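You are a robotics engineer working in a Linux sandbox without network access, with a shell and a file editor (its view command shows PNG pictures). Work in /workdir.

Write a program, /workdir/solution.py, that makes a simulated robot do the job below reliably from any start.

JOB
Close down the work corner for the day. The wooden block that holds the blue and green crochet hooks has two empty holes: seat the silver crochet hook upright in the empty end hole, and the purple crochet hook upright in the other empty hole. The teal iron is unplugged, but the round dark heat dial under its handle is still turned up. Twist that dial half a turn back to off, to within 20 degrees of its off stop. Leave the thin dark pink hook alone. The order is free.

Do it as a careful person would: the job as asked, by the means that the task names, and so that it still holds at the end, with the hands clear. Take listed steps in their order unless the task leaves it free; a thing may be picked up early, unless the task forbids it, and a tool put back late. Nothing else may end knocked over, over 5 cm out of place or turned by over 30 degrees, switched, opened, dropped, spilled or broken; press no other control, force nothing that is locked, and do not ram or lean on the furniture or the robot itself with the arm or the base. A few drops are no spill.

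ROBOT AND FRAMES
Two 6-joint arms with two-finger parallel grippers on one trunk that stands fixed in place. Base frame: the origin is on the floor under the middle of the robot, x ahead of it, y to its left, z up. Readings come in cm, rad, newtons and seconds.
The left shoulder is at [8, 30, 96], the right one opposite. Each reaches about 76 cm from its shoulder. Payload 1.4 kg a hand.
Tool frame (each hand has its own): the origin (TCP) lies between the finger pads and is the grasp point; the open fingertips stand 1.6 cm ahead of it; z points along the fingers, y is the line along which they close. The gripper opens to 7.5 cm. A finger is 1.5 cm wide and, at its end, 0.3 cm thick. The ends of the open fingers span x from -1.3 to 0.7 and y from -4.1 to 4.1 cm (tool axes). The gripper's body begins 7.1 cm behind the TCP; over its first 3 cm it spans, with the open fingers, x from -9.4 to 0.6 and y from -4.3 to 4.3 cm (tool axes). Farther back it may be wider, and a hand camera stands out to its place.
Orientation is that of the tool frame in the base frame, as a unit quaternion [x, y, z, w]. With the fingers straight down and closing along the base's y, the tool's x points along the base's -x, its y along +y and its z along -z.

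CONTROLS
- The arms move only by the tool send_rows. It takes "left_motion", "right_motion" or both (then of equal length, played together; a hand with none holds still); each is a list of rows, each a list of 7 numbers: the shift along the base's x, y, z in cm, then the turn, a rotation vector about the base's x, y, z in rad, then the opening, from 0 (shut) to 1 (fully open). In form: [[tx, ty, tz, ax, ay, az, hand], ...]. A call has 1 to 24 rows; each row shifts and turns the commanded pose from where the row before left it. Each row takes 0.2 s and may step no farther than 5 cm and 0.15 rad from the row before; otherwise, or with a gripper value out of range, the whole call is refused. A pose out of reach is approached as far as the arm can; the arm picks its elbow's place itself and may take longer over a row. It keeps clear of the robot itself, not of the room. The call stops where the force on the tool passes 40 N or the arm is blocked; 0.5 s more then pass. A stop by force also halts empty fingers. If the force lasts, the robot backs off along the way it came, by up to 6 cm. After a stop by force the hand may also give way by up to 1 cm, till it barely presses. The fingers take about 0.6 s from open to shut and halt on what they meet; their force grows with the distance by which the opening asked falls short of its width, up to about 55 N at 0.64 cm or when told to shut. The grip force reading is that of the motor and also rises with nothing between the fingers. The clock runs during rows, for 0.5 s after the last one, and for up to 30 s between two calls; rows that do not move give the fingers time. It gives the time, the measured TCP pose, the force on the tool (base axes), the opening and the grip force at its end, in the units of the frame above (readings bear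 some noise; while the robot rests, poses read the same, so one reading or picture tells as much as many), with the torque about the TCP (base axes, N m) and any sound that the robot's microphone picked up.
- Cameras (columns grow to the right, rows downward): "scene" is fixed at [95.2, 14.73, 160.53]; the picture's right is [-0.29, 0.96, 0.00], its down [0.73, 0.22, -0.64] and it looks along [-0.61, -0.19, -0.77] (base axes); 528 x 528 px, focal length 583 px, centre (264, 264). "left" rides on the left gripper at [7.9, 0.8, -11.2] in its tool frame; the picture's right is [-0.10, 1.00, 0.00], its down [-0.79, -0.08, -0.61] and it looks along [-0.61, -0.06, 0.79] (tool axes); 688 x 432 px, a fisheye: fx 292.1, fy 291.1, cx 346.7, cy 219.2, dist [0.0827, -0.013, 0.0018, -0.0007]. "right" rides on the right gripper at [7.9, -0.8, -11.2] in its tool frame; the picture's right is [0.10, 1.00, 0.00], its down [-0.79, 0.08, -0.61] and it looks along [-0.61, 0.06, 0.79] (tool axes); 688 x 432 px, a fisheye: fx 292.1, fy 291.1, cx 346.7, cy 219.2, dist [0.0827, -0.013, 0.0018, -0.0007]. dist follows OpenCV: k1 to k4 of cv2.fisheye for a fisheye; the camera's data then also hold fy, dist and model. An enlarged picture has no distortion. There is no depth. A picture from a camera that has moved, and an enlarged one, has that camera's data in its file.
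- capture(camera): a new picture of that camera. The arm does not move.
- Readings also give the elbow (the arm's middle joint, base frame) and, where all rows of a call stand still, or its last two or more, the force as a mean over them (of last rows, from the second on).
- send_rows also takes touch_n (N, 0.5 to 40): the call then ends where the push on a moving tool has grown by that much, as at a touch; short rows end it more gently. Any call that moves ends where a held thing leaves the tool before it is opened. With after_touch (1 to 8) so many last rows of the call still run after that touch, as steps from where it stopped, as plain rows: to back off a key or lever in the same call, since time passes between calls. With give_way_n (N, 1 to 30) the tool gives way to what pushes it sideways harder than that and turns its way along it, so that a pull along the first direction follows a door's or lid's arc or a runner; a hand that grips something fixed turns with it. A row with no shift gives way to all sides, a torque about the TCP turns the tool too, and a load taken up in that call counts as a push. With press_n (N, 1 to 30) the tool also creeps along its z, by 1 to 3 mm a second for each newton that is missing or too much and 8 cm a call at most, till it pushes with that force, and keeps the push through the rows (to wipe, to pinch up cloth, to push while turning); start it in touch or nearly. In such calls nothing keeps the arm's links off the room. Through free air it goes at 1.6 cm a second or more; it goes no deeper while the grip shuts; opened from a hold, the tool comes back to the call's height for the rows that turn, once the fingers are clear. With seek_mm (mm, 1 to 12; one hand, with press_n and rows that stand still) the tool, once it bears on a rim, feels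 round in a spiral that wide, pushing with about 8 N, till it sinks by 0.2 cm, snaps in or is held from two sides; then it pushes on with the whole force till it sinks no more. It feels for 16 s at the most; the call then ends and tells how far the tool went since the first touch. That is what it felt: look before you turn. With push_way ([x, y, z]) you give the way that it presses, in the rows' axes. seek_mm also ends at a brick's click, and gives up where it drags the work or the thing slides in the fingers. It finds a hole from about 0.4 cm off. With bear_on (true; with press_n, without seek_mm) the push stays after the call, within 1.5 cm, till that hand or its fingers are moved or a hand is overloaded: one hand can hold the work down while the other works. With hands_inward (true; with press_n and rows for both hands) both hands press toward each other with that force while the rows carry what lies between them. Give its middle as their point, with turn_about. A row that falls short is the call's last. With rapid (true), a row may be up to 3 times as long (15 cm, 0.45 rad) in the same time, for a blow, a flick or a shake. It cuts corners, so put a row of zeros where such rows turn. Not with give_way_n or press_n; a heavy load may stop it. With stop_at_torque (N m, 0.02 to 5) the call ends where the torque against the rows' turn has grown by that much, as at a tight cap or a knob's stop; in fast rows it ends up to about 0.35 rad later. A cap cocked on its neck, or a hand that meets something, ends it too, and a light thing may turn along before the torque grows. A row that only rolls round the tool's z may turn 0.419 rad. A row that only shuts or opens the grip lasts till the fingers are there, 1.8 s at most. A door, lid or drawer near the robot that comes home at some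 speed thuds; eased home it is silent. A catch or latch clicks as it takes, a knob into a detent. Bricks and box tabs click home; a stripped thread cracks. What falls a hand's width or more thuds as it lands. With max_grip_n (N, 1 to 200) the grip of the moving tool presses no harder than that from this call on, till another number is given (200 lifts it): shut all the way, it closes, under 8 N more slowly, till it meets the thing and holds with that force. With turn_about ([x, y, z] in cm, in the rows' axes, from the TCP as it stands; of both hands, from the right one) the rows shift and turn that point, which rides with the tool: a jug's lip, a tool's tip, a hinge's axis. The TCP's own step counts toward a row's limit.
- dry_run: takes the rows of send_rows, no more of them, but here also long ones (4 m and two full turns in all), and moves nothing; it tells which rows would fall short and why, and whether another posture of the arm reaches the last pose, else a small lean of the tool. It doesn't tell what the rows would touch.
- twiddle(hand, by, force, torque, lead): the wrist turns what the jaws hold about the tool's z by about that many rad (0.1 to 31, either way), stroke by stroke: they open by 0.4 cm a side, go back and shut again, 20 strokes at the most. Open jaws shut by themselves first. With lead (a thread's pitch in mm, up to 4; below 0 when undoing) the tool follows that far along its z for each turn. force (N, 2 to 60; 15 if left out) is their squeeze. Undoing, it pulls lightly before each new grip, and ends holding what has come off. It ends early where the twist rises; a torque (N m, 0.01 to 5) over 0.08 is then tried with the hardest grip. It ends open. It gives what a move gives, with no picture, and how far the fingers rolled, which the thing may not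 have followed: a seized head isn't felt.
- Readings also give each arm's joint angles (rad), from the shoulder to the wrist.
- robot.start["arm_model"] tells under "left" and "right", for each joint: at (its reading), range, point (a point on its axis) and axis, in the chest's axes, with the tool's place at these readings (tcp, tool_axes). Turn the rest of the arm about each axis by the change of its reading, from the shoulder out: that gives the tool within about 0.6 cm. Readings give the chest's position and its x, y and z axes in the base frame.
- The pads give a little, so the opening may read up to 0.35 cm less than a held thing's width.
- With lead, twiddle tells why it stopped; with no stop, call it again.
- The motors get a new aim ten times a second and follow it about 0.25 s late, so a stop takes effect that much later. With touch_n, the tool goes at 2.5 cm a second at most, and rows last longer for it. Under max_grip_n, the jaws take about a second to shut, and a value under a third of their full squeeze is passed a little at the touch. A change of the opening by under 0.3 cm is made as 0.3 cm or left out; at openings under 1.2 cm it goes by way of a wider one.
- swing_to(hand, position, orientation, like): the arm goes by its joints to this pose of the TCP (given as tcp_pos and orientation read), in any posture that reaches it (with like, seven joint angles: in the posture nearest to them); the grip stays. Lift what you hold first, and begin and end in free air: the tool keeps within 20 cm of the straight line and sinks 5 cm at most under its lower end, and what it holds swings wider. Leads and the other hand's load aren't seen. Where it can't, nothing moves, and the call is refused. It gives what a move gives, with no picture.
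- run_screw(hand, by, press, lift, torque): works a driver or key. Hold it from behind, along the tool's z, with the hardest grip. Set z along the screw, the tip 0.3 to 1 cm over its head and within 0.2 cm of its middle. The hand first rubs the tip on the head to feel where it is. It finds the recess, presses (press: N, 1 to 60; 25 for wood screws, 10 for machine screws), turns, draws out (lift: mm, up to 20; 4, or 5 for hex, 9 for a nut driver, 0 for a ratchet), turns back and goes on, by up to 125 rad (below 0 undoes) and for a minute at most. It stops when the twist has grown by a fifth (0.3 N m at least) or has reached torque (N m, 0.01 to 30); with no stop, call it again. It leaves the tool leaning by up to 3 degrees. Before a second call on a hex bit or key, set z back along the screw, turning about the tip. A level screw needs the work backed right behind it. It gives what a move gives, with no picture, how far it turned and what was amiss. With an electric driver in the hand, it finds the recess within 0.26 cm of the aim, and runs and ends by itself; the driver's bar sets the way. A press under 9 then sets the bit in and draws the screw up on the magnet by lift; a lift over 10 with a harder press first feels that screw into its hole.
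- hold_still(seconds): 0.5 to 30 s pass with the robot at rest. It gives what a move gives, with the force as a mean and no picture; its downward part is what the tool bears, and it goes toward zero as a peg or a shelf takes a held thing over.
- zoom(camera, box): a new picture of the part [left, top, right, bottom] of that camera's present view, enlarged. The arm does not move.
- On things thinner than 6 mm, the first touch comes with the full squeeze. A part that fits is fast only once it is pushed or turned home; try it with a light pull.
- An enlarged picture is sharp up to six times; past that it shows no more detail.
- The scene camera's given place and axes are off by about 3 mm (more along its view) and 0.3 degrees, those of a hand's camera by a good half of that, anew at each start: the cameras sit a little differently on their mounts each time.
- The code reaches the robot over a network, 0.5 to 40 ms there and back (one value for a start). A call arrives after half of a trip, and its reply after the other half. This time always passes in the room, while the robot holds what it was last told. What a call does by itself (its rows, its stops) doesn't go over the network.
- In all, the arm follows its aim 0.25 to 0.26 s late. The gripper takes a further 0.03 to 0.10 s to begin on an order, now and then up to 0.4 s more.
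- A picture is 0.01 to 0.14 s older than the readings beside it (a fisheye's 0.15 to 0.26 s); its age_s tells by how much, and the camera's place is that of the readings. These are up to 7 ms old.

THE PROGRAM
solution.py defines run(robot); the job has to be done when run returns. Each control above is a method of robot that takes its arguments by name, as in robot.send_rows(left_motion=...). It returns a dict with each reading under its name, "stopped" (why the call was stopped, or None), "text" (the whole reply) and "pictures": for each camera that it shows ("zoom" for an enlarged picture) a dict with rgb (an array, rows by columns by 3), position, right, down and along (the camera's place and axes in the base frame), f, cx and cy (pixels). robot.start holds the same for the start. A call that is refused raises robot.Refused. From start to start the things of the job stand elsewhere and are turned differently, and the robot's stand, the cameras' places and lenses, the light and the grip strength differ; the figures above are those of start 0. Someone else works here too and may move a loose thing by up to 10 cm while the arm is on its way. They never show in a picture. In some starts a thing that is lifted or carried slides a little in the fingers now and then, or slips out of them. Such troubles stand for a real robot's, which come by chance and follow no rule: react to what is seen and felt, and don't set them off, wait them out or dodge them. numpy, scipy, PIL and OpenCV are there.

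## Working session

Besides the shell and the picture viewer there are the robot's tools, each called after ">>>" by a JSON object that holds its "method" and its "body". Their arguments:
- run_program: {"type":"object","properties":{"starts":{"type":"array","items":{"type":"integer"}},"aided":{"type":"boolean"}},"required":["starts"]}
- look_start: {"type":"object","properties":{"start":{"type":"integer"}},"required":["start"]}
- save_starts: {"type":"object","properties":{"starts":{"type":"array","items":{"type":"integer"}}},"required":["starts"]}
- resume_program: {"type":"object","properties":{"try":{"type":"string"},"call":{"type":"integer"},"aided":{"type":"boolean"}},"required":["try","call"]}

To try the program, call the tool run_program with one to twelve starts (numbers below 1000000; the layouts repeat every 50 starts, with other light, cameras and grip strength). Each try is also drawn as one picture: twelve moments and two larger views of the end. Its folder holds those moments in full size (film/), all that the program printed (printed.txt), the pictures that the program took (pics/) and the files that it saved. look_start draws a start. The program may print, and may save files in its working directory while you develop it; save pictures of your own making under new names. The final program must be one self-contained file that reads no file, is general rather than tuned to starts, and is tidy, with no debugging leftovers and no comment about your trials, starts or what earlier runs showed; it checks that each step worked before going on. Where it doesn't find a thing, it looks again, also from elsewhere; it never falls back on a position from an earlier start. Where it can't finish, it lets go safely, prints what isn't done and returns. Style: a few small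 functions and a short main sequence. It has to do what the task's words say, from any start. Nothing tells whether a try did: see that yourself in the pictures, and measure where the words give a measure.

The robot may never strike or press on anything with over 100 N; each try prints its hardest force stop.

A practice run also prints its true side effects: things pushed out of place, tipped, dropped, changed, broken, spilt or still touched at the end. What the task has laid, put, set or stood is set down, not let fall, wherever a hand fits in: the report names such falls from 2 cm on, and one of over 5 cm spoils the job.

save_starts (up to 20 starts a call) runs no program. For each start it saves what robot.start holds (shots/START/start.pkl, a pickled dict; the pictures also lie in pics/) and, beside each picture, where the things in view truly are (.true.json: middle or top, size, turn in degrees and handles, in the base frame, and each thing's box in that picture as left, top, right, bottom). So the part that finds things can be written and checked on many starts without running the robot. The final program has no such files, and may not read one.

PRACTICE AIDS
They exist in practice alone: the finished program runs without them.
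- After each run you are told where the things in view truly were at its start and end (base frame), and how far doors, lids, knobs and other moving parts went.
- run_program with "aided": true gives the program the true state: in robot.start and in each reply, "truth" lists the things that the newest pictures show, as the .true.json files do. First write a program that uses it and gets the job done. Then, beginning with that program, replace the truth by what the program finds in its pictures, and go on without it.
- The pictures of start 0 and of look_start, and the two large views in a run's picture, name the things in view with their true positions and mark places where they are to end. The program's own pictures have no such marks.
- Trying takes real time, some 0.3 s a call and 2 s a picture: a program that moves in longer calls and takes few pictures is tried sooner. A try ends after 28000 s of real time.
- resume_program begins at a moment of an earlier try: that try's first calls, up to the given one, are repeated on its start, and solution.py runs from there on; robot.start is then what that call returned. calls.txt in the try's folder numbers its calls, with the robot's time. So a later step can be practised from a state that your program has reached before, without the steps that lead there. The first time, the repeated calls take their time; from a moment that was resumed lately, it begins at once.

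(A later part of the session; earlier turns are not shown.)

```bash
cd /workdir && cat src/4_dial.py src/5_block.py
```

```text
# ---------------------------------------------------------------- the dial
# Its frame lies in the middle of its top, with x across the iron and away from the robot.

DIAL_HEIGHT = 8.4
DIAL_SHAPE = np.array([[*way * radius, z] for radius, z in ((2.0, -0.8), (1.93, 0.0), (1.78, 0.2)) for way in COMPASS])
FINGER_CORNER = np.array([0.5, 0.3, 1.6])


def guess_dial(cam):
    """A rough pose of the dial: the dark round spot on the largest teal patch."""
    plan = seen_at(cam, GRID + DIAL_HEIGHT * UP)
    for iron in blobs(morph(coloured(plan, "teal"), cv2.MORPH_OPEN, 1.4 / CELL))[:1]:
        for spot in blobs(morph(iron & coloured(plan, "dark teal"), cv2.MORPH_OPEN, 1 / CELL))[:1]:
            if iron.sum() * CELL ** 2 > 90 and 4 < spot.sum() * CELL ** 2 < 30:
                across = np.linalg.eigh(np.cov(GRID[iron][:, :2].T))[1][:, 0]
                return frame(GRID[spot].mean(0) + DIAL_HEIGHT * UP, UP, [*across * np.sign(across[0]), 0])
    raise Setback("the dial is not in view")


def refit_dial(cam, dial):
    """The dial's pose in a close-up, from a rough one."""
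    def pose(x):
        return frame(x[:3], [x[3], x[4], 1], dial[:3, 0])

    def outline(x):
        pixels = project(cam, place(pose(x), DIAL_SHAPE))
        return pixels[(pixels @ COMPASS.T).argmax(0)], COMPASS

    rgb = smooth(cam["rgb"], 1.5)
    body = np.median(np.append(rgb[coloured(rgb, "teal"), 0], 0))
    dark = (rgb[..., 0] < 0.65 * body) & (rgb[..., 1] > 1.2 * rgb[..., 0])
    for spot in blobs(morph(morph(dark, cv2.MORPH_CLOSE, 5), cv2.MORPH_OPEN, 15))[:2]:
        reach = extent(spot) + 1.5
        rough = least_squares(lambda x: (outline([*x, 0, 0])[0] * COMPASS).sum(1) - reach, dial[:3, 3]).x
        x, share = fit_edges(cam, outline, [*rough, 0, 0], np.array([1, 1, 1, 0.05, 0.05]), (12, 7, 4))
        if share > 0.5 and np.linalg.norm(x[:3] - dial[:3, 3]) < 9:
            return pose(x)
    raise Setback("the dial is not where it was expected")


def pointer_angle(cam, dial):
    """Where the dial's white pointer points, in degrees."""
    angles = np.arange(0, 360, 2)
    spots = [[heading(a) * radius + 0.2 * UP for radius in np.linspace(0.7, 1.5, 9)] for a in np.radians(angles)]
    rgb = seen_at(cam, place(dial, spots))
    white = ndimage.gaussian_filter1d((rgb[..., 0] > 0.8 * rgb[..., 1]).mean(1), 2, mode="wrap")
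    if white.max() < 0.3:
        raise Setback("the dial's pointer is not in view")
    return angles[white.argmax()]


def reaching_under(dial, point, pitch=0.5):
    """The hand lying on its side under the handle, a corner of its shut fingers at that point of the dial."""
    slant = frame(point, np.cos(pitch) * heading(0.28) - np.sin(pitch) * UP, heading(0.28 - np.pi / 2))
    return dial @ slant @ turn(0.26 * UP) @ shift(-FINGER_CORNER)


def look_at_dial(arm, dial, point, pitch=0.5):
    arm.move(reaching_under(dial, point, pitch))
    return refit_dial(arm.close_up(around(dial[:3, 3], 3 + np.linalg.norm(point) / 3)), dial)


def stroke_dial(arm, dial, degrees, force):
    """Bear on the dial near its rim with a fingertip and push it counter-clockwise by about that much."""
    def fingertip(angle, height, down=0.0, lead=0.0):
        outward = heading(np.radians(230 + angle))
        point = 1.45 * outward + [lead, 0, height]
        return arm.pressing(reaching_under(dial, point), place(dial, point), -down * dial[:3, :3] @ (UP + outward / 12))

    arm.move(fingertip(0, 0.7), step=1)
    arm.settle(fingertip(0, 0.7), 0.2)
    arm.move(fingertip(0, -0.5), fingertip(0, -0.5, force), step=0.5)
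    dbg_dial('pressed', arm, dial) #DEBUG
    arm.move(*(fingertip(angle, -0.5, force, 0.8) for angle in np.linspace(0, degrees, 6)), step=0.4)
    dbg_dial('pushed', arm, dial) #DEBUG
    touching = arm.pose
    arm.move(touching, shift(UP) @ touching, step=1)


def turn_dial_off(arm, room):
    """Stroke the dial until its pointer has gone half way round from where it was first seen."""
    dial, turned = search(arm, room, guess_dial), -90
    room.dial = dial
    arm.grip(0, max_grip_n=20)
    arm.move(*arm.route(reaching_under(dial, [-12, -3, 11], 0.85)), step=5)
    try:
        dial = look_at_dial(arm, dial, [-12, -3, 11], 0.85)
        dial = look_at_dial(arm, dial, [-5, -1.5, 4], 0.65)
        for force in (5, 5, 5, 6, 6, 7, 7, 8, 8):
            dial = look_at_dial(arm, dial, [-1.8, -1, 2])
            angle = pointer_angle(arm.latest, dial)
            room.first_pointer = angle if room.first_pointer is None else room.first_pointer
            before, turned = turned, (angle - room.first_pointer + 90) % 360 - 90
            dbg_dial(f'turned {turned}', arm, dial) #DEBUG
            if turned > 174 or 164 < turned < before + 5:
                return
            stroke_dial(arm, dial, min(190 - turned, 75), force)
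        raise Setback("the dial does not follow the fingertip")
    finally:
        arm.move(reaching_under(dial, [-12, -3, 11], 0.85))


# ---------------------------------------------------------------- the block
# Its frame lies in the middle of its top, with x toward the empty end hole.

BLOCK = np.array([16.0, 6.0, 5.5])
BLOCK_CORNERS = np.array([[x, y, z] for x in (-0.5, 0.5) for y in (-0.5, 0.5) for z in (0, -1)]) * BLOCK
HOLES = {"blue": -6.0, "green": -2.0, "purple": 2.0, "silver": 6.0}
HOLE_WIDTH, HOLE_DEPTH = 1.3, 4.5


def block_edges(eye):
    """Points on the block's edges as seen from eye, and the edges' directions."""
    square = np.array([[1, 1, 0], [-1, 1, 0], [-1, -1, 0], [1, -1, 0], [1, 1, 0]]) / 2
    top, drop = square * BLOCK, -BLOCK[2] * UP
    facing = [(eye - (a + b) / 2) @ (a + b) > 0 for a, b in zip(top, top[1:])]
    lines = []
    for i in range(4):
        lines += [(top[i], top[i + 1])] + [square[i:i + 2] * HOLE_WIDTH + [x, 0, 0] for x in HOLES.values()]
        lines += [(top[i] + drop, top[i + 1] + drop)] if facing[i] else []
        lines += [(top[i], top[i] + drop)] if facing[i] != facing[i - 1] else []
    pairs = [(a + t * (b - a), unit(b - a)) for a, b in lines
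             for t in np.linspace(0, 1, int(np.linalg.norm(b - a) / 0.4) + 2)[1:-1]]
    return np.swapaxes(pairs, 0, 1)


def refit_block(cam, block, reaches=(10, 6, 3)):
    """The block's pose in a picture, from a pose near it."""
    points, ways = block_edges(place(np.linalg.inv(block), cam["position"]))

    def outline(x):
        return drawn(cam, block @ shift(x[:3]) @ turn(x[3:]), points, ways)

    x, share = fit_edges(cam, outline, np.zeros(6), np.array([1, 1, 1, 0.03, 0.03, 0.03]), reaches)
    print(f'block {share:.2f}', end=' ') #DEBUG
    if share < 0.62:
        raise Setback("the block is not where it was expected")
    return block @ shift(x[:3]) @ turn(x[3:])


def track_block(cam, block):
    """The block's pose in a close-up that may show only a part of it, from a pose some degrees off."""
    def pose(x):
        return shift(x[:3]) @ turn(x[3:] / 20, cam["position"]) @ block

    def misfit(x):
        sides = ConvexHull(project(cam, place(pose(x), BLOCK_CORNERS))).equations
        return np.r_[(rim @ sides[:, :2].T + sides[:, 2]).max(1), 3 * x]

    wood = morph(morph(coloured(smooth(cam["rgb"], 1.5), "pale wood"), cv2.MORPH_OPEN, 7), cv2.MORPH_CLOSE, 25)
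    for patch in blobs(morph(wood, cv2.MORPH_OPEN, 61))[:2]:
        rim, x = np.argwhere(patch & ndimage.binary_dilation(~wood, iterations=2))[::9, ::-1], np.zeros(6)
        for scale in (30, 10, 3):
            x = least_squares(misfit, x, loss="cauchy", f_scale=scale, max_nfev=15).x
        with suppress(Setback):
            return refit_block(cam, pose(x), (8, 5, 3))
    return refit_block(cam, block, (20, 12, 6, 3))


def guess_block(cam):
    """A rough pose of the block: that of the wood-coloured patch which has its outline."""
    wood = coloured(smooth(cam["rgb"], 1), "wood")
    plan = sample(wood, project(cam, GRID + BLOCK[2] / 2 * UP)) > 0.5
    best, block = 0.35, None
    for patch in blobs(morph(morph(plan, cv2.MORPH_OPEN, 0.6 / CELL), cv2.MORPH_CLOSE, 2.6 / CELL)):
        if not 50 < patch.sum() * CELL ** 2 < 500:
            continue
        spots = GRID[patch] + BLOCK[2] / 2 * UP
        middle, reach = spots.mean(0) + BLOCK[2] / 2 * UP, (project(cam, spots) @ COMPASS.T).max(0)
        scale = np.linalg.norm(middle - cam["position"]) / cam["f"]

        def pose(x):
            return frame(middle + x[:3], UP, heading(x[3]))

        def misfit(x):
            return np.r_[((project(cam, place(pose(x), BLOCK_CORNERS)) @ COMPASS.T).max(0) - reach) * scale, x[2] / 20]

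        for yaw in np.arange(4) * np.pi / 4:
            fit = least_squares(misfit, [0, 0, 0, yaw], loss="soft_l1", f_scale=0.2, max_nfev=30)
            if np.abs(fit.fun).mean() < best and abs(fit.x[2]) < 7:
                best, block = np.abs(fit.fun).mean(), pose(fit.x)
    if block is None:
        raise Setback("the block is not in view")
    return block


def standing_share(cam, block, colour, hole):
    """How much of the space over a hole shows that colour, height by height."""
    heights, across = np.linspace(0.5, 7, 20), np.linspace(-1.9, 1.9, 39)
    spots = place(block, [[[hole + a, 0, h] for a in across] for h in heights])
    return coloured(seen_at(cam, spots), colour).any(1).mean()


def find_block(cam):
    block = refit_block(cam, guess_block(cam), (0.012 * cam["f"] + 4, 0.006 * cam["f"] + 4, 5, 3))
    shares = [sum(standing_share(cam, block, c, way * HOLES[c]) for c in ("blue", "green")) for way in (1, -1)]
    if abs(shares[0] - shares[1]) < 0.5:
        raise Setback("the blue and green hooks are not in view")
    return block if shares[0] > shares[1] else block @ turn(np.pi * UP)


def levelling(block, hand):
    """The motion about the hand that stands the block, as its camera sees it, level on the table."""
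    motion = turn(np.cross(block[:3, 2], UP), hand[:3, 3])
    return shift((TABLE + BLOCK[2] - (motion @ block)[2, 3]) * UP) @ motion
```

```bash
cd /workdir && cat src/6_hooks.py src/7_room.py
```

```text
# ---------------------------------------------------------------- finding a hook
# Its frame lies at its butt, with x toward its head.

HOOK_LENGTH = 14.9
HOOK_MIDDLE = np.array([HOOK_LENGTH / 2, 0, 0])
HOOK_AXIS = np.outer(np.linspace(0, 2, 11), HOOK_MIDDLE)
HOOK_RADIUS = {"purple": 0.4, "silver": 0.45}


def lying(middle, toward_head):
    return frame(middle, UP, toward_head) @ shift(-HOOK_MIDDLE)


def hook_signs(plan, colour):
    """How much each cell of a plan view looks like a part of that hook: thin, and darker than the bright table."""
    shade = np.log(plan + 8)
    ground = morph(shade, cv2.MORPH_CLOSE, 1.8 / CELL)
    dip, bright = ground - shade, ground.min(-1)
    on_table = bright > np.percentile(bright, 95) - 0.5
    if colour == "purple":
        return np.clip(np.minimum(dip[..., 1] - dip[..., 0], dip[..., 0] - dip[..., 2]) / 0.08, 0, 1) * on_table
    return np.clip(dip.mean(-1) / 0.2, 0, 1) * (morph(np.ptp(dip, axis=-1), cv2.MORPH_DILATE, 1 / CELL) < 0.16) * on_table


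def rod_places(signs):
    """For each cell, how well a free-lying rod of a hook's size with its middle there fits, and at which angle."""
    u, v = np.meshgrid(*[np.arange(-int(10 / CELL), int(10 / CELL) + 1) * CELL] * 2, indexing="ij")
    angles, scores = np.radians(np.arange(0, 180, 5)), []
    for angle in angles:
        along, across = np.abs(u * np.cos(angle) + v * np.sin(angle)), np.abs(v * np.cos(angle) - u * np.sin(angle))
        rod = (along < HOOK_LENGTH / 2) & (across < 0.5)
        beside, beyond = (along < HOOK_LENGTH / 2) & (np.abs(across - 1.1) < 0.35), (np.abs(along - 8.7) < 1) & (across < 0.5)
        scores.append(cv2.filter2D(signs, -1, rod / rod.sum() - beside / beside.sum() - 0.5 * beyond / beyond.sum()))
    return smooth(np.max(scores, 0), 1), angles[np.argmax(scores, 0)]


def guess_hooks(cam, colour, block):
    """Rough poses of what may be that hook on the table, the likeliest first."""
    spots = GRID + HOOK_RADIUS[colour] * UP
    signs = hook_signs(seen_at(cam, spots), colour) * in_view(cam, project(cam, spots))
    scores, angles = rod_places(signs)
    peaks = np.argwhere((scores == ndimage.maximum_filter(scores, int(9 / CELL))) & (scores > 0.12))
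    remote = np.linalg.norm(np.maximum(np.abs(GRID - block[:3, 3] - [-12, 4, 0]) - [13, 22, 9], 0), axis=-1)
    peaks = sorted(map(tuple, peaks), key=lambda p: min(remote[p] / 8, 0.5) - scores[p])
    print(colour, [round(float(scores[p]), 2) for p in peaks[:4]], end=' ') #DEBUG
    return [lying(spots[p], heading(angles[p])) for p in peaks[:4]]


def hook_patterns(along):
    """Places of the butt and head on a line; for each, where lengthwise streaks and crosswise marks belong."""
    ends = np.array([[middle - half, middle + half] for middle in np.arange(-3.6, 3.7, 0.15)
                     for half in HOOK_LENGTH / 2 * np.outer([1, -1], np.arange(0.9, 1.15, 0.02)).ravel()])
    s = (along - ends[:, :1]) / (ends[:, 1:] - ends[:, :1]) * HOOK_LENGTH

    def part(*stretches):
        inside = sum(np.clip(np.minimum(s - a, b - s) / 0.2, 0, 1) for a, b in stretches)
        return inside / np.maximum(inside.sum(1, keepdims=True), 1)

    streaks = part((0, HOOK_LENGTH)) + part((0, 1.2), (13.7, HOOK_LENGTH)) - 2 * part((-1.5, 0), (HOOK_LENGTH, 16.4))
    marks = part((8.6, 10.6)) + part((13.5, 15)) + part((-0.2, 0.4)) / 2 - 2.5 * part((0.7, 7.6))
    return ends, np.hstack([streaks, marks]) / 4.5


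def strip(cam, line, along, across):
    """The pixels of a grid in the x-y plane of a pose."""
    return project(cam, place(line, np.stack(np.meshgrid(along, across, [0]), -1)[:, :, 0]))


def hook_texture(cam, line, colour, along, across):
    """The lengthwise streaks and the crosswise marks of that hook's colour on a strip round a line."""
    pixels = strip(cam, line, along, across)
    rgb = sample(cam["rgb"], pixels)
    own = coloured(smooth(rgb, 2), colour) & in_view(cam, pixels)
    shade = np.log(rgb.mean(-1) + 20)
    streaks = np.abs(ndimage.gaussian_filter(shade, (1.2, 3), order=(2, 0))) / 0.012
    marks = np.abs(ndimage.gaussian_filter(shade, (1.2, 1.5), order=(0, 1))) / 0.03
    return [ndimage.uniform_filter1d(np.minimum(sign, 1) * own, 17, axis=0)[::2, ::2] for sign in (streaks, marks)]


def refit_hook(cam, hook, colour, least_score):
    """The pose of a lying hook in a close-up, from a rough one whose ends may be swapped."""
    along, across = np.arange(-12, 12, 0.05), np.arange(-4.5, 4.5, 0.05)
    (ends, patterns), found = hook_patterns(along[::2]), []
    for angle in np.radians(np.arange(-16, 17, 2)):
        line = hook @ shift(HOOK_MIDDLE) @ turn(angle * UP)
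        scores = np.hstack(hook_texture(cam, line, colour, along, across)) @ patterns.T
        row, column = np.unravel_index(scores.argmax(), scores.shape)
        found.append((scores.max(), place(line, [[end, across[2 * row], 0] for end in ends[column]])))
    score, (butt, head) = max(found, key=lambda entry: entry[0])
    print(f'fit {score:.2f}', end=' ') #DEBUG
    if score < least_score:
        raise Setback(f"the {colour} hook is not where it was expected")
    return lying((butt + head) / 2, head - butt)


# ---------------------------------------------------------------- sighting an upright hook

def upright(block, colour, height=0.0, back=0.0):
    """A hook standing with its butt that high over its hole, and that far back toward the robot."""
    ahead = block[:3, :3] @ heading(np.sign(block[0, 1]) * np.pi / 2 - 0.2)
    return frame(place(block, [HOLES[colour], 0, height]) - back * ahead, -ahead, block[:3, 2])


def guess_shaft(cam, hook, colour, lengthwise, sideways):
    """The best match for a hook's butt end that near a pose, at the same distance from the camera, and its score."""
    along, across = np.arange(-1 - lengthwise, 4 + lengthwise, 0.05), np.arange(-0.55 - sideways, 0.55 + sideways, 0.025)
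    butt, axis, image, found = hook[:3, 3], hook[:3, 0], smooth(cam["rgb"], 0.8), []
    for angle in np.linspace(-1, 1, 21) * min(sideways / 5, 0.3):
        line = frame(butt, np.cross(axis, np.cross(cam["position"] - butt, axis)), axis) @ turn(angle * UP, [3, 0, 0])
        rgb = sample(image, strip(cam, line, along, across))
        own = ndimage.uniform_filter1d(1.0 * coloured(rgb, colour), 21, axis=0)
        sides, ends = (np.linalg.norm(ndimage.gaussian_filter(np.log(rgb + 20), (1.6, 0.8, 0), order), axis=-1) / step
                       for order, step in (((1, 0, 0), 0.025), ((0, 1, 0), 0.05)))
        sides, ends = np.clip(sides - 2 * ends, 0, 0.6), ndimage.uniform_filter1d(np.minimum(ends, 1), 21, axis=0)
        for half in np.round(HOOK_RADIUS[colour] / 0.025 * np.array([0.85, 0.97, 1.1])).astype(int):
            sums = np.cumsum((np.roll(sides, half, 0) + np.roll(sides, -half, 0)) * own - ends / 2, 1)
            scores = (sums[:, 100:] - sums[:, 20:-80]) / 80 - (sums[:, 20:-80] - sums[:, :-100]) / 60 + ends[:, 20:-80] / 5
            row, column = np.unravel_index(scores.argmax(), scores.shape)
            found.append((line @ shift([along[column + 20], across[row], 0]), scores.max()))
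    print(f'sight {max(f[1] for f in found):.2f}', end=' ') #DEBUG
    return max(found, key=lambda entry: entry[1])


def find_shaft(cam, hook, colour, *reach):
    def pose(x):
        return line @ shift([0, x[0], 0]) @ turn(x[1] * UP, [3, 0, 0])

    def outline(x):
        sides = np.array([[a, side * (x[2] + x[3] * (a - 3)), 0] for a in np.arange(0.4, 4.7, 0.15) for side in (-1, 1)])
        return drawn(cam, pose(x), sides, heading(0))

    line, score = guess_shaft(cam, hook, colour, *reach)
    if score < 0.6:
        raise Setback(f"the {colour} hook's shaft is not where it was expected")
    return pose(fit_edges(cam, outline, [0, 0, HOOK_RADIUS[colour], 0], np.array([0.2, 0.05, 0.05, 0.005]), (4, 2.5))[0])


def triangulate(cams, hook, colour, with_butt):
    """A held hook's pose from its own hand's view and a side view. Near the wood, which it mirrors, its butt is unclear."""
    lines = [find_shaft(cam, hook, colour, 3 if with_butt else 1.5, sideways) for cam, sideways in zip(cams, (0.4, 2))]
    rays = [unit(line[:3, 3] - cam["position"]) for line, cam in zip(lines, cams)]
    normals = [unit(np.cross(ray, line[:3, 0])) for ray, line in zip(rays, lines)]
    axis = unit(np.cross(*normals) * np.linalg.det([*normals, hook[:3, 0]]))
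    planes = [*zip(normals, lines), (np.cross(rays[1], normals[1]), lines[1]) if with_butt else (axis, hook)]
    butt = np.linalg.solve([normal for normal, _ in planes], [normal @ pose[:3, 3] for normal, pose in planes])
    DBG[:] = lines #DEBUG
    return frame(butt, np.cross(axis, hook[:3, 1]), axis)


# ---------------------------------------------------------------- the room

LOOKOUTS = {"left": [([28, 16, 108], 0.28, 0), ([30, 30, 106], 0.4, -0.2), ([26, 8, 104], 0.15, 0), ([36, 14, 108], 0.5, 0)],
            "right": [([29, -26, 106], 0.42, 0), ([27, -20, 108], 0.3, 0), ([32, -34, 104], 0.55, 0.2)]}


class Room:
    """What has been seen so far: the block, the iron, and a height map of the other things on the table."""

    def __init__(self):
        self.block = self.dial = self.first_pointer = None
        self.inserted, self.setbacks = set(), 0
        self.heights = np.zeros(GRID.shape[:2])
        self.elbow_room = np.zeros(GRID.shape[:2])

    def chart(self, cam, hook):
        """Map the table from a picture, but for this hook. Thin things count as low, the rest as tall as the block."""
        pixels = project(cam, GRID)
        shade = np.log(seen_at(cam, GRID) + 8)
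        shade -= np.median(shade[shade.min(-1) >= np.percentile(shade.min(-1), 90)], axis=0)
        ground = morph(shade, cv2.MORPH_CLOSE, 1.8 / CELL)
        bare = (ground.mean(-1) > -0.5) & (np.ptp(ground, axis=-1) < 0.13) & in_view(cam, pixels)
        edge = np.percentile(GRID[blobs(morph(bare, cv2.MORPH_OPEN, 7 / CELL))[0], 0], 0.5)
        own = np.linalg.norm(GRID[:, :, None] - place(hook, HOOK_AXIS), axis=-1).min(-1) < 2
        thin = ((ground - shade).mean(-1) > 0.15) & ~own
        self.heights = np.where(bare, 1.2 * thin, BLOCK[2]) * (GRID[..., 0] > edge + 2.5)
        self.elbow_room = ndimage.distance_transform_edt((GRID[..., 0] > edge) & bare & ~thin) * CELL

    def under(self, chart, points):
        return sample(chart, ((points - GRID[0, 0]) / CELL)[:, 1::-1])[0]

    def overlap(self, points):
        """How deep the points dip into the things on the table."""
        heights = self.under(self.heights, points)
        return np.max((TABLE + heights + 0.5 - points[:, 2]) * (heights > 0.5), initial=0)

    def clearance(self, points):
        """How far the points stay from the block, the hooks that stand in it, and the iron."""
        boxes = [(self.block, [0, 0, -3], [8, 3, 3]), (self.block, [-2, 0, 5], [5.5, 1.8, 5.6]),
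                 (self.dial, [0, 0, -4.5], [6, 15.5, 4]), (self.dial, [0, 0, 3], [2.5, 12.5, 3.7])]
        return min([np.linalg.norm(np.maximum(np.abs(place(np.linalg.inv(pose), points) - middle) - half, 0), axis=1).min()
                    for pose, middle, half in boxes if pose is not None], default=99)


def bulk(pose, opening, held=None):
    """Points all over a hand at that pose, and along the hook that it holds."""
    fingers = [[0.7 - (1.4 + 8.7 * back) * across, side * (opening / 2 + 0.3 + 1.9 * back), 1.6 - 7.3 * back]
               for back in np.linspace(0, 1, 6) for across in (0, 0.5, 1) for side in (-1, 1)]
    body = [[x, y, z] for xs, ys, zs in (((-9.4, -4.4, 0.6), (-4.3, 0, 4.3), (-7, -10)),
                                         ((-8, -4.5, -1), (-4.5 - opening / 2, 4.5 + opening / 2), (-7,)),
                                         ((4, 7, 10), (-3, 0, 3), (-9, -14)), ((-8, -1), (-3.5, 3.5), (-14, -20)))
            for x in xs for y in ys for z in zs]
    return place(pose, fingers + body + ([] if held is None else list(place(held, HOOK_AXIS))))


def travel(arm, room, goal):
    """Go to a pose by the lowest way that is as clear as its ends allow."""
    def margins(pose):
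        points = bulk(pose, arm.opening, arm.held)
        return np.minimum([room.clearance(points), points[:, 2].min() - TABLE, -room.overlap(points)], [4, 3, 0])

    needed, ways = np.minimum(margins(arm.aim), margins(goal)) - 0.3, []
    for height in TABLE + np.array([0, 9, 13, 17, 22, 28]):
        way = arm.route(goal, height)
        ways.append((max([np.max(needed - margins(pose)) for pose in way], default=0), way))
        if ways[-1][0] <= 0:
            break
    if ways[-1][0] > 0: print('TIGHT WAY', [round(float(w[0]), 1) for w in ways]) #DEBUG
    shortfall, way = min(ways, key=lambda entry: entry[0])
    if shortfall > 2:
        raise Setback(f"the {arm.side} hand has no clear way")
    arm.move(*way, step=5)


def search(arm, room, finder):
    """What finder makes of a picture, from the first lookout where it finds anything. Setbacks change their order."""
    arm.opening, lookouts, first = arm.WIDEST, LOOKOUTS[arm.side], room.setbacks // 3
    for lookout in lookouts[first:] + lookouts[:first]:
        travel(arm, room, leaning(*lookout))
        try:
            return finder(arm.picture())
        except Setback as setback:
            print('LOOKOUT', setback) #DEBUG
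            reason = setback
    raise reason


def locate_block(arm, room, cam):
    """Note the block's pose; gives the motion that corrects the pictures from here by it."""
    seen = find_block(arm.close_up(around(guess_block(cam)[:3, 3], 13)))
    correction = levelling(seen, arm.pose)
    room.block = correction @ seen
    return correction


def locate_hook(arm, room, colour):
    """Look over the table for that hook, and chart what lies round it."""
    def finder(cam):
        correction = locate_block(arm, room, cam)
        cam = moved_camera(cam, correction)
        if colour == 'silver': dbg_cands(arm, room, cam, correction, colour) #DEBUG
        for guess in guess_hooks(cam, colour, room.block):
            near = arm.close_up(around(place(np.linalg.inv(correction) @ guess, HOOK_MIDDLE), 12))
            with suppress(Setback):
                hook = refit_hook(moved_camera(near, correction), guess, colour, 0.28 if colour == "purple" else 0.45)
                room.chart(cam, hook)
                return hook
        raise Setback(f"the {colour} hook is not in view")

    return search(arm, room, finder)
```

```bash
cd /workdir && cat src/8_pick.py src/9_seat.py dbg.py
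```

```text
# ---------------------------------------------------------------- picking a hook up and laying it down

PICK_OPENING = 3.0


def grasp(lean, roll=0.0, flipped=False, at=6.2):
    """The hand's pose in a lying hook's frame, its fingertips on the table; unless flipped, the camera is over the butt."""
    hand = turn([roll, 0, 0]) @ leaning([0, 0, 0], lean, np.pi * flipped)
    tips = place(hand, [[x, y, 1.6] for x in (-0.6, 0.6) for y in (-0.7, 0.7)])
    return shift([at - tips[:, 0].mean(), -tips[:, 1].mean(), -0.43 - tips[:, 2].min()]) @ hand


SEATING_GRASPS = [(grasp(lean, roll), 3 * (lean + 0.42) + 3 * abs(roll))
                  for lean in (-0.42, -0.35, -0.28) for roll in (0, -0.1, 0.1)]
MOVING_GRASPS = [(grasp(lean, roll, flipped, at), abs(lean) + 4 * abs(roll) + abs(at - 6.8) / 4)
                 for lean in (0, 0.2, 0.4, 0.6) for roll in (0, -0.12, 0.12, -0.26, 0.26)
                 for flipped in (False, True) for at in (6.8, 4.4, 2, 12)]


def awkwardness(arm, room, hand):
    """Zero for a pose with joints and space to spare, and from 1 on for one to be avoided."""
    leeway = min(arm.leeway(hand), arm.leeway(shift(4 * UP) @ hand))
    if leeway < 0.02:
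        return np.inf
    points = bulk(hand, PICK_OPENING + 1)
    return 8 * max(0.22 - leeway, 0) + room.overlap(points) + max(3 - room.clearance(points), 0) ** 2


def best_grasp(arm, room, hook, grasps):
    """The handiest of these grasps on a lying hook, and its awkwardness. After setbacks the choice varies."""
    rated = [(awkwardness(arm, room, hook @ hold), cost + np.random.rand() * (room.setbacks // 2) / 2, hold)
             for hold, cost in grasps]
    awkward, _, hold = min(rated, key=lambda entry: entry[0] + entry[1] + (entry[0] > 1))
    return hold, awkward


def handy_place(arm, room, hook, hold):
    """A pose on the bare table where a hook, held so, can be laid and then taken for seating."""
    options = []
    for spot in GRID[::12, ::12][room.elbow_room[::12, ::12] > 3]:
        outward = np.arctan2(*(spot - arm.base)[1::-1])
        for angle in outward + np.radians([-95, -80, -60, -30, 0, 30, 60, 80, 95]):
            laid = lying(spot + 0.43 * UP, heading(angle))
            space = min(room.under(room.elbow_room, place(laid, HOOK_AXIS)).min(), 7)
            way, twist = between(hook, laid)
            options.append((np.linalg.norm(way) / 40 + np.linalg.norm(twist) / 4 - space / 2, laid))
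    best, choice = np.inf, None
    for cost, laid in sorted(options, key=lambda entry: entry[0]):
        cost += 2 * awkwardness(arm, room, laid @ hold) if cost < best else 0
        cost += 2 * awkwardness(arm, room, laid @ SEATING_GRASPS[0][0]) if cost < best else 0
        if cost < best:
            best, choice = cost, laid
    if choice is None:
        raise Setback("there is no free place to lay the hook")
    return choice


def touch_down(arm, hand):
    """Lower the hand to about that pose: until the table holds it up."""
    arm.move(shift(2.4 * UP) @ hand, step=1.2)
    arm.settle(shift(2.4 * UP) @ hand, 0.4)
    arm.sink(4.6, 0.6)


def check_hold(arm):
    if not 0.3 < arm.width < 1.35:
        raise Setback("the hook is not between the fingers")


def overlooking(arm, hook, hold):
    """A pose a little above a grasp, drawn back until the camera takes in the whole hook."""
    def drawbacks(pose):
        cam = arm.camera(pose)
        return max(-arm.leeway(pose), 0), np.sum(~in_view(cam, project(cam, place(hook, HOOK_AXIS)), 35))

    return min((hook @ shift([back * np.sign(hold[0, 0]), 0, 6]) @ hold for back in range(0, 13, 3)), key=drawbacks)


def between_fingers(arm, hook, colour):
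    """Whether a close-up shows the hook's colour and its two edges between the fingertips."""
    tips = place(arm.pose, [0, 0, 1.3])
    cam = arm.close_up(around(tips, 6))
    pixels = strip(cam, frame(tips, UP, hook[:3, 0]), np.arange(-0.8, 0.8, 0.025), np.arange(-1.2, 1.2, 0.05))
    profile = sample(cam["rgb"], pixels).mean(1)
    steps = np.log((profile[4:, 1] + 20) / (profile[:-4, 1] + 20))
    print(f'between {min(steps.max(), -steps.min()):.2f}', coloured(profile, colour).sum(), end=' ') #DEBUG
    dbg_save('low', colour=colour, hook=hook, cam=arm.latest, pose=arm.pose, truth=arm.reply.get('truth')) #DEBUG
    return coloured(profile, colour).sum() > 4 and min(steps.max(), -steps.min()) > 0.12


def pick_up(arm, room, hook, colour, hold):
    """Look at the hook again from just above it and from the table, then take it and lift it a little."""
    arm.opening = arm.WIDEST
    travel(arm, room, overlooking(arm, hook, hold))
    dbg_hook('above', arm, colour, hook) #DEBUG
    seen = refit_hook(arm.close_up(around(place(hook, HOOK_MIDDLE), 10)), hook, colour, 0.2)
    dbg_hook('seen', arm, colour, seen) #DEBUG
    # The more the hand leans, the flatter its view, and the less that tells of the place lengthwise.
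    seen = seen @ shift(heading(0) * max(-hold[2, 0], 0) * (between(seen, hook)[0] @ seen[:3, 0]))
    way, twist = between(hook @ hold, seen @ hold)
    if np.linalg.norm(way) > 3.5 or np.linalg.norm(twist) > 0.26:
        raise Setback(f"the {colour} hook has moved")
    arm.opening = PICK_OPENING
    arm.move(shift(4 * UP) @ seen @ hold)
    touch_down(arm, seen @ hold)
    if not between_fingers(arm, seen, colour):
        raise Setback(f"the {colour} hook has moved")
    arm.opening = 0.0
    arm.move(shift(-abs(hold[2, 1]) * UP) @ arm.aim, max_grip_n=10)
    arm.grip(0, max_grip_n=200)
    arm.held = np.linalg.inv(hold)
    arm.move(shift(4 * UP) @ seen @ hold, step=1)
    dbg_hook('lifted', arm, colour, arm.pose @ arm.held) #DEBUG
    check_hold(arm)


def lay_down(arm, room):
    """Lay the held hook where it is easily taken for seating."""
    hold = np.linalg.inv(arm.held)
    hand = handy_place(arm, room, arm.aim @ arm.held, hold) @ hold
    travel(arm, room, shift(4 * UP) @ hand)
    check_hold(arm)
    touch_down(arm, hand)
    arm.grip(PICK_OPENING)
    arm.held = None
    arm.move(shift(5 * UP) @ arm.aim, step=1.2)


# ---------------------------------------------------------------- seating a hook

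@contextmanager
def watched(watcher, room, colour):
    """Keep the other hand where it sees that hook's hole from the side."""
    hole = upright(room.block, colour)[:3, 3]
    poses = [leaning(hole - distance * heading(azimuth) + 19 * UP, 0.92, azimuth)
             for distance in (21, 18) for azimuth in np.radians([68, 58, 48])]
    try:
        travel(watcher, room, min(poses, key=lambda pose: awkwardness(watcher, room, pose)))
        watcher.block = room.block
        yield
    finally:
        travel(watcher, room, leaning(*LOOKOUTS[watcher.side][0]))


def stands(watcher, colour):
    """Whether the watching hand sees that hook rise from its hole."""
    cam = watcher.close_up(around(watcher.block[:3, 3], 11))
    dbg_save('stands', cam=cam, block=watcher.block, colour=colour) #DEBUG
    return guess_shaft(cam, upright(track_block(cam, watcher.block), colour), colour, 0.5, 0.7)[1] > 0.55


def measure_hook(arm, watcher, room, colour, with_butt=True):
    """Where both hands' cameras, set right by the block, see the held hook; notes how it lies in the fingers."""
    check_hold(arm)
    shaft = place(np.linalg.inv(arm.block) @ arm.pose @ arm.held, np.vstack([around(p, 2) for p in HOOK_AXIS[:5]]))
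    for each in (arm, watcher):
        each.block = track_block(each.close_up(place(each.block, [*shaft, *1.3 * BLOCK_CORNERS])), each.block)
    cams = [arm.latest, moved_camera(watcher.latest, arm.block @ np.linalg.inv(watcher.block))]
    seen = triangulate(cams, arm.pose @ arm.held, colour, with_butt)
    along, *off_axis = place(np.linalg.inv(seen) @ arm.pose, [0, 0, 1.6])
    if abs(off_axis[0]) > 0.5 or abs(off_axis[1]) > 1.8:
        print('off', along, off_axis) #DEBUG
        raise Setback(f"the {colour} hook is not seen between the fingers")
    arm.held = np.linalg.inv(arm.pose) @ seen
    hook = room.block @ np.linalg.inv(arm.block) @ seen
    dbg_seat(arm, room, colour, hook) #DEBUG
    if not 4.8 < along < 9 or not -0.7 < arm.held[2, 0] < -0.18:
        raise Setback(f"the {colour} hook has slid too far in the fingers")
    return hook


def line_up(arm, watcher, room, colour):
    """Bring the hook to stand just over its hole; gives its height over the block."""
    hook = measure_hook(arm, watcher, room, colour)
    for height, within in ((2.6, 0.5), (0.8, 0.1)):
        goal = upright(room.block, colour, height)
        for _ in range(5):
            way, twist = between(hook, goal)
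            if np.abs(way * [1, 1, 0.3]).max() < within and np.linalg.norm(twist[:2]) < 0.04:
                break
            arm.settle(shift(way) @ turn(twist, (arm.pose @ arm.held)[:3, 3]) @ arm.pose, within)
            hook = measure_hook(arm, watcher, room, colour, with_butt=height > 2)
    return hook[2, 3] - room.block[2, 3]


def insert(arm, watcher, room, colour):
    """Lower the hook into its hole and let go of it there; if it meets the block's top, line it up anew."""
    for _ in range(4):
        height, above = line_up(arm, watcher, room, colour), arm.aim
        if arm.sink(height + HOLE_DEPTH - 0.2, 0.35) > height + HOLE_DEPTH - 1.4:
            dbg_seat(arm, room, colour) #DEBUG
            room.inserted.add(colour)
            arm.held = None
            arm.grip(2.4)
            arm.move(arm.aim @ shift([0, 0, -4]), step=1)
            return
        arm.move(shift(2 * UP) @ above, step=1)
    raise Setback(f"the {colour} hook does not go into its hole")


def seat(arm, watcher, room, colour):
    """Stand the held hook up in front of the block, and put it into its hole while the other hand watches."""
    in_front = upright(room.block, colour, 3.5, 11) @ np.linalg.inv(arm.held)
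    travel(arm, room, in_front)
    arm.block = room.block
    with watched(watcher, room, colour):
        print('empty?', stands(watcher, colour)) #DEBUG
        try:
            insert(arm, watcher, room, colour)
        finally:
            arm.move(shift((in_front[2, 3] - arm.aim[2, 3]) * UP) @ arm.aim, in_front)
        if not stands(watcher, colour):
            raise Setback(f"the {colour} hook is not seen to stand in its hole")


# ---------------------------------------------------------------- the job

def take_for_seating(arm, room, colour):
    """Pick that hook up by its shaft. One that lies awkwardly is first laid anew."""
    for _ in range(3):
        hook = locate_hook(arm, room, colour)
        hold, awkward = best_grasp(arm, room, hook, SEATING_GRASPS)
        print('awk', round(awkward, 2)) #DEBUG
        if awkward < 1:
            return pick_up(arm, room, hook, colour, hold)
        hold, awkward = best_grasp(arm, room, hook, MOVING_GRASPS)
        print('move', round(awkward, 2), hold[:3, 2], round(hold[0, 3])) #DEBUG
        if awkward == np.inf:
            raise Setback(f"the {colour} hook is out of reach")
        pick_up(arm, room, hook, colour, hold)
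        lay_down(arm, room)
    raise Setback(f"the {colour} hook still lies awkwardly")


def put_away(arm, watcher, room, colour):
    if colour in room.inserted:
        with watched(watcher, room, colour):
            if stands(watcher, colour):
                return
    take_for_seating(arm, room, colour)
    seat(arm, watcher, room, colour)


def stand_back(arm, room):
    """Lay down what the hand holds, and take the hand to its lookout."""
    with suppress(Setback):
        if arm.held is not None:
            check_hold(arm)
            lay_down(arm, room)
    if arm.width < 0.3:
        arm.held = None
    with suppress(Setback):
        arm.move(shift(max(TABLE + 7 - arm.aim[2, 3], 0) * UP) @ arm.aim, step=1.2)
    with suppress(Setback):
        travel(arm, room, leaning(*LOOKOUTS[arm.side][0]))


def persist(what, step, arm, room):
    """Try a step until it works; says so if it doesn't."""
    for room.setbacks in range(10):
        try:
            return step()
        except (Setback, arm.robot.Refused) as setback:
            print(f"{what}: {setback}")
        finally:
            stand_back(arm, room)
    print(f"NOT DONE: {what}")


def run(robot):
    left, right, room = Arm(robot, "left"), Arm(robot, "right"), Room()
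    for arm in (left, right):
        arm.move(shift([-2, 0, 10]) @ arm.aim)
    persist("turning the dial off", lambda: turn_dial_off(right, room), right, room)
    for colour in ("purple", "silver"):
        persist(f"seating the {colour} hook", lambda: put_away(left, right, room, colour), left, room)
    print(' ' * 3000) #DEBUG

np.set_printoptions(precision=2,suppress=True,linewidth=200)
def things(r,n): return [t for t in r.get('truth',[]) if t['name']==n]
def dbg_dial(n,arm,dial):
    print(n,'tip',place(np.linalg.inv(dial)@arm.pose,FINGER_CORNER),arm.reply['right_wrist_force'],[(t['now'],t['centre'][:2]) for t in things(arm.reply,'iron heat dial')])
def true_hook(r,colour):
    for t in things(r,'crochet hook'):
        if abs(t['size'][1]-{'silver':1.2,'purple':1.1}[colour])<.01: return t
def dbg_hook(n,arm,colour,hook):
    t=true_hook(arm.reply,colour)
    print(n,place(hook,HOOK_MIDDLE),round(np.degrees(np.arctan2(hook[1,0],hook[0,0]))),'w',arm.reply['left_gripper_width'],t and (t['centre'],t['yaw'],t['tilt']))
DBG=[]
import pickle
SAVED=[]
def dbg_save(kind,**d):
    SAVED.append(kind); pickle.dump(shrink(d),open(f'd{len(SAVED):03d}_{kind}.pkl','wb'))
def dbg_seat(arm,room,colour,hook=None):
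    out=[]
    if hook is not None:
        out=['butt',hook[:3,3]-upright(room.block,colour)[:3,3],'ax',hook[:2,0]]
        if arm.held is not None: out+=['grip',place(np.linalg.inv(arm.held),[0,0,1.6])]
    t=true_hook(arm.reply,colour); tb=things(arm.reply,'hook stand')
    if t and tb:
        tb=tb[0]; TB=frame([*tb['centre'][:2],79.5],UP,heading(np.radians(tb['yaw'])))
        out+=['true',np.array(t['centre'])-upright(TB,colour)[:3,3],tb['centre'],tb['yaw']]
        if hook is not None: out+=['err',place(TB@np.linalg.inv(room.block)@hook,HOOK_MIDDLE)-t['centre']]
    print(*out)
_track,_tri,_move=track_block,triangulate,Arm.move
def track_block(cam,block):
    if LIVE: dbg_save('block',cam=cam,block=block)
    return _track(cam,block)
def triangulate(*a):
    if LIVE: dbg_save('shaft',args=a)
    return _tri(*a)
LAST={}; LIVE=[]
def _spy(self,*a,**k):
    LIVE[:]=[1]
    try: _move(self,*a,**k)
    finally:
        for c in ('purple','silver'):
            t=true_hook(self.reply,c)
            if t:
                if c in LAST and t['centre'][2]<75 and LAST[c][2]<75 and np.linalg.norm(np.subtract(t['centre'],LAST[c]))>1.5: print('MOVED',c,LAST[c],t['centre'],'tcp',self.pose[:3,3],self.opening)
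                LAST[c]=t['centre']
Arm.move=_spy
def shrink(d):
    if isinstance(d,dict): return {k:(np.clip(v+.5,0,255).astype(np.uint8) if k=='rgb' else shrink(v)) for k,v in d.items()}
    if isinstance(d,(list,tuple)): return [shrink(v) for v in d]
    return d
def dbg_cands(arm,room,cam,correction,colour):
    t=true_hook(arm.reply,colour)
    if not t: return
    for guess in guess_hooks(cam,colour,room.block):
        near=moved_camera(arm.close_up(around(place(np.linalg.inv(correction)@guess,HOOK_MIDDLE),12)),correction)
        dbg_save('cand',cam=near,guess=guess,true=t,block=room.block)
    print()
```

```bash
cd /workdir && cat pr.sh lg.sh ev.sh; sh pr.sh 023 6 | cut -c1-260 | head -70; ls runs/023_start6 runs/023_start6/pics | head -120
```

```text
# print the log of the newest run batch (or batch $1)
n=${1:-$(ls /workdir/runs | tail -1 | cut -c1-3)}
for d in /workdir/runs/${n}_start${2:-*}; do echo "== $(basename $d)"; sed 's/ *$//' $d/printed.txt | tr -s ' ' | sed 's/\[ /[/g; s/ \]/]/g' | grep -v '^$'; done
sh pr.sh $1 $2 | sed 's/sight /s/g; s/block /b/g' | tr -s ' ' | grep -v '^above\|^lay\|^pressed\|^pushed\|^turned [09]' | sed 's/ seen .*//; s/ true .*err.*//; s/ tip .*\] \[(/ [(/; s/^\(-\?[0-9]\.[0-9] \)\+//; s/ ax .* grip/ grip/' | cut -c1-${3:-170}
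# only the unusual lines
sh pr.sh $1 $2 | grep -o '^==.*\|seating the.*\|turning the.*\|NOT DONE.*\|MOVED [^t]*\|TIGHT.*\|LOOKOUT.*\|Error.*\|sight [0-9.]* empty.*\|sight [0-9.]*$' | cut -c1-220 | sed 's/seating the //' | tr '\n' '|' | sed 's/==/\n==/g'; echo
== 023_start6
turned 0 tip [-1.29 -0.4 2.86] [-2.0, 0.2, 1.8] [(180.0, [53.0, -22.5])]
pressed tip [-1.21 -1.15 -0.73] [-1.7, 0.3, 5.2] [(179.9, [53.0, -22.5])]
pushed tip [1.16 -1.7 -0.73] [-1.8, -0.2, 6.4] [(145.3, [53.0, -22.5])]
turned 34 tip [-1.45 -1.33 1.9] [3.2, 0.6, -2.3] [(145.3, [53.0, -22.5])]
pressed tip [-1.72 -1.26 -1.55] [-4.0, -0.6, 4.7] [(145.3, [53.0, -22.5])]
pushed tip [0.25 -1.55 -1.65] [-8.5, -0.6, 7.9] [(145.3, [54.9, -22.7])]
turned 42 tip [-3.5 -1.29 1.74] [3.3, -0.2, -3.7] [(145.3, [54.9, -22.7])]
pressed tip [-1.34 -1.09 -0.83] [-1.1, 0.4, 3.9] [(145.4, [54.9, -22.7])]
pushed tip [0.97 -1.64 -0.82] [-2.7, 0.0, 5.8] [(105.1, [54.9, -22.7])]
turned 84 tip [-1.9 -0.96 1.97] [2.9, -0.2, -1.5] [(107.2, [54.9, -22.7])]
pressed tip [-1.35 -1.18 -0.84] [-1.7, -0.1, 5.4] [(106.3, [54.9, -22.7])]
pushed tip [1.03 -1.79 -0.83] [-3.2, 0.2, 6.1] [(82.6, [54.9, -22.7])]
turned 102 tip [-1.7 -1.13 1.61] [2.6, 0.6, -2.6] [(90.0, [54.9, -22.7])]
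pressed tip [-2.14 -1.35 -1.89] [-2.2, 0.1, 6.3] [(90.0, [54.9, -22.7])]
pushed tip [-0.15 -1.58 -1.93] [-7.0, 0.2, 8.8] [(90.0, [56.7, -22.8])]
turned 106 tip [-3.57 -1.33 1.88] [3.2, 0.1, -1.5] [(90.0, [56.7, -22.8])]
pressed tip [-2.04 -1.29 -1.93] [-2.7, -0.1, 5.8] [(90.0, [56.7, -22.8])]
pushed tip [-0.08 -1.43 -2.04] [-9.5, 0.4, 11.2] [(90.0, [58.6, -23.0])]
turned 110 tip [-3.78 -1.15 1.9] [2.8, 0.2, -0.8] [(90.0, [58.6, -23.0])]
pressed tip [-2.31 -1.39 -2.06] [-2.3, -1.1, 5.2] [(90.0, [58.6, -23.0])]
pushed tip [-0.34 -1.28 -2.13] [-9.1, 1.2, 10.5] [(90.0, [60.7, -23.1])]
turned 104 tip [-3.89 -1.23 1.7] [3.6, -0.3, -1.3] [(90.0, [60.7, -23.1])]
pressed tip [-2.56 -1.43 -2.3] [-4.1, -0.9, 8.6] [(90.0, [60.7, -23.1])]
pushed tip [-0.82 -1.28 -2.42] [-12.1, 0.9, 13.9] [(90.0, [62.6, -23.2])]
turned 100 tip [-3.8 -1.36 1.79] [3.7, -0.5, -2.3] [(90.0, [62.6, -23.2])]
pressed tip [-2.46 -1.34 -2.16] [-3.3, 0.6, 8.5] [(90.0, [62.6, -23.2])]
pushed tip [-0.71 -1.35 -2.25] [-11.3, 1.3, 13.3] [(90.0, [64.3, -23.4])]
turning the dial off: the dial does not follow the fingertip
turned 100 tip [-1.64 -0.56 3.18] [-1.2, 0.1, 1.1] [(90.0, [64.4, -23.4])]
pressed tip [-1.75 -1.17 -1.38] [-2.3, 0.1, 5.2] [(90.0, [64.4, -23.4])]
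pushed tip [-0.33 -1.23 -1.52] [-11.7, 0.2, 10.8] [(90.0, [65.7, -23.6])]
turned 184 tip [-2.54 -1.83 1.36] [3.5, -0.2, -1.2] [(90.0, [65.2, -23.6])]
block 0.99 purple [0.74] fit 0.47 awk inf
move 0.0 [0.2 0.25 -0.95] 6
above [58.91 39.07 74.4] -5 w 7.52 ([58.6, 37.6, 74.4], -6.0, 0)
fit 0.46 seen [58.18 37.63 74.4] -5 w 7.52 ([58.6, 37.6, 74.4], -6.0, 0)
0.4 1.4 1.9 2.2 2.3 2.3 held up [-2.4, -0.8, 6.2] sunk 2.26 of 4.6 [0.04 0.04 -2.24]
between 0.24 15 lifted [57.72 37.49 77.21] -5 w 0.68 ([58.0, 37.3, 77.4], -5.0, 3)
TIGHT WAY [2.7, 2.0, 1.5, 3.3, 2.0, 0.8]
0.6 1.1 1.8 2.3 2.4 2.8 3.1 3.1 3.2 held up [-4.7, 0.2, 9.7] sunk 3.17 of 4.6 [0.45 -0.11 -3.16]
block 0.99 purple [0.67] fit 0.59 awk 0.05
above [52.55 27.48 74.4] -100 w 7.52 ([52.1, 26.1, 74.4], -101.0, 0)
fit 0.49 seen [51.95 26.37 74.4] -100 w 7.52 ([52.1, 26.1, 74.4], -101.0, 0)
0.5 1.1 2.0 2.5 2.6 2.6 held up [-0.4, -2.3, 5.0] sunk 2.61 of 4.6 [0.08 0.04 -2.59]
between 0.66 14 lifted [51.45 26.45 77.61] -100 w 0.64 ([51.5, 26.3, 77.9], -102.0, 0)
block 0.96 sight 0.18 empty? False
block 0.99 block 0.97 sight 1.38 sight 1.32 butt [-10.59 3.61 4.16] ax [-0.04 -0.03] grip [6.19 0. 0.36] true [-10.8 3.6 11.4] [62.0, 15.0, 76.7] -90.0 err [-0.02 0.04 0.2]
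block 0.67 block 0.95 sight 1.33 sight 1.27 off 7.838530409244403 [np.float64(-0.0850933396207697), np.float64(2.3894958665620942)]
seating the purple hook: the purple hook is not seen between the fingers
0.3 1.1 1.7 2.3 2.4 2.5 held up [0.0, 0.4, 3.6] sunk 2.47 of 4.6 [-0.01 -0.19 -2.43]
block 0.98 purple [0.77] fit 0.61 awk 0.0
above [51.7 27.35 74.4] 90 w 7.48 ([51.2, 26.1, 74.4], 89.0, 0)
fit 0.50 seen [51.1 26.15 74.4] 90 w 7.48 ([51.2, 26.1, 74.4], 89.0, 0)
0.4 0.7 1.4 2.2 2.3 2.3 held up [-1.6, 1.0, 6.8] sunk 2.29 of 4.6 [-0.24 -0.07 -2.26]
between 0.71 15 lifted [50.92 26.08 77.53] 90 w 0.68 ([50.7, 26.0, 77.3], 88.0, 0)
block 0.97 sight 0.18 empty? False
block 0.96 block 0.97 sight 1.37 sight 1.28 butt [-10.74 3.33 4.24] ax [-0. -0.02] grip [5.95 0.06 0.24] true [-10.6 3.4 11.5] [62.0, 15.0, 76.7] -90.0 err [-0.1 -0.04 0.18]
block 0.94 block 0.96 sight 1.38 sight 1.31 butt [0.23 -0.04 2.52] ax [-0.01 -0.] grip [5.84 0.01 0.25] true [0.1 0. 9.8] [62.0, 15.0, 76.7] -90.0 err [0.07 -0.07 0.17]
block 0.91 block 0.95 sight 1.28 sight 1.16 butt [-0.06 0.13 0.62] ax [0.01 0.] grip [5.84 0.05 0.25] true [0. 0.2 8.] [62.0, 15.0, 76.7] -90.0 err [0.02 -0.04 0.07]
block 0.96 block 0.93 sight 1.30 sight 1.14 butt [0.04 0.16 0.86] ax [-0. 0.] grip [5.84 0.05 0.19] true [0. 0.2 8.2] [62.0, 15.0, 76.7] -90.0 err [0.04 -0.04 0.11]
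block 0.96 block 0.96 sight 1.29 sight 1.16 butt [-0.02 0.05 0.83] ax [0. -0.] grip [5.84 0.03 0.19] true [0. 0.1 8.2] [62.0, 15.0, 76.7] -90.0 err [-0. -0.05 0.08]
-0.1 -0.2 -0.1 -0.0 0.5 0.8 1.2 1.4 1.7 1.9 2.3 2.8 3.4 3.7 3.8 4.1 4.5 4.8 5.2 sunk 5.17 of 5.13 [-0.01 -0.03 -5.17]
true [-0.1 -0.1 3.] [62.0, 15.0, 76.7] -90.0
block 0.95 sight 0.84 block 0.97 silver [0.65, 0.46, 0.29, 0.24]
silver [0.65, 0.46, 0.29, 0.24] fit 0.65 awk 0.33
above [45.66 11.57 74.45] -75 w 7.52 ([44.9, 10.4, 74.4], -76.0, 0)
fit 0.66 seen [44.67 11. 74.45] -75 w 7.52 ([44.9, 10.4, 74.4], -76.0, 0)
0.6 1.3 1.9 2.2 2.2 2.2 held up [3.9, -3.9, 5.3] sunk 2.2 of 4.6 [0.14 -0.09 -2.15]
between 0.43 48 lifted [44.22 11. 77.43] -75 w 0.8 ([44.3, 10.5, 77.1], -77.0, 1)
runs/023_start6:
calls.txt
d001_low.pkl
d002_low.pkl
d003_stands.pkl
d004_block.pkl
d005_block.pkl
d006_block.pkl
d007_shaft.pkl
d008_block.pkl
d009_block.pkl
d010_shaft.pkl
d011_low.pkl
d012_stands.pkl
d013_block.pkl
d014_block.pkl
d015_block.pkl
d016_shaft.pkl
d017_block.pkl
d018_block.pkl
d019_shaft.pkl
d020_block.pkl
d021_block.pkl
d022_shaft.pkl
d023_block.pkl
d024_block.pkl
d025_shaft.pkl
d026_block.pkl
d027_block.pkl
d028_shaft.pkl
d029_stands.pkl
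d030_block.pkl
d031_cand.pkl
d032_cand.pkl
d033_cand.pkl
d034_cand.pkl
d035_low.pkl
d036_stands.pkl
d037_block.pkl
d038_block.pkl
d039_block.pkl
d040_shaft.pkl
d041_block.pkl
d042_block.pkl
d043_shaft.pkl
d044_block.pkl
d045_block.pkl
d046_shaft.pkl
d047_block.pkl
d048_block.pkl
d049_shaft.pkl
d050_stands.pkl
d051_block.pkl
film
film.png
pics
printed.txt
solution.py

runs/023_start6/pics:
000_left.json
000_left.png
000_right.json
000_right.png
000_scene.json
000_scene.png
005_right.json
005_right.png
010_zoom.json
010_zoom.png
012_zoom.json
012_zoom.png
014_zoom.json
014_zoom.png
023_zoom.json
023_zoom.png
034_zoom.json
034_zoom.png
043_zoom.json
043_zoom.png
052_zoom.json
052_zoom.png
065_zoom.json
065_zoom.png
074_zoom.json
074_zoom.png
083_zoom.json
083_zoom.png
096_zoom.json
096_zoom.png
113_right.json
113_right.png
118_zoom.json
118_zoom.png
120_zoom.json
120_zoom.png
123_zoom.json
123_zoom.png
131_zoom.json
131_zoom.png
137_left.json
137_left.png
138_zoom.json
138_zoom.png
139_zoom.json
139_zoom.png
141_zoom.json
141_zoom.png
153_zoom.json
153_zoom.png
178_left.json
178_left.png
179_zoom.json
179_zoom.png
180_zoom.json
180_zoom.png
184_zoom.json
184_zoom.png
195_zoom.json
195_zoom.png
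```

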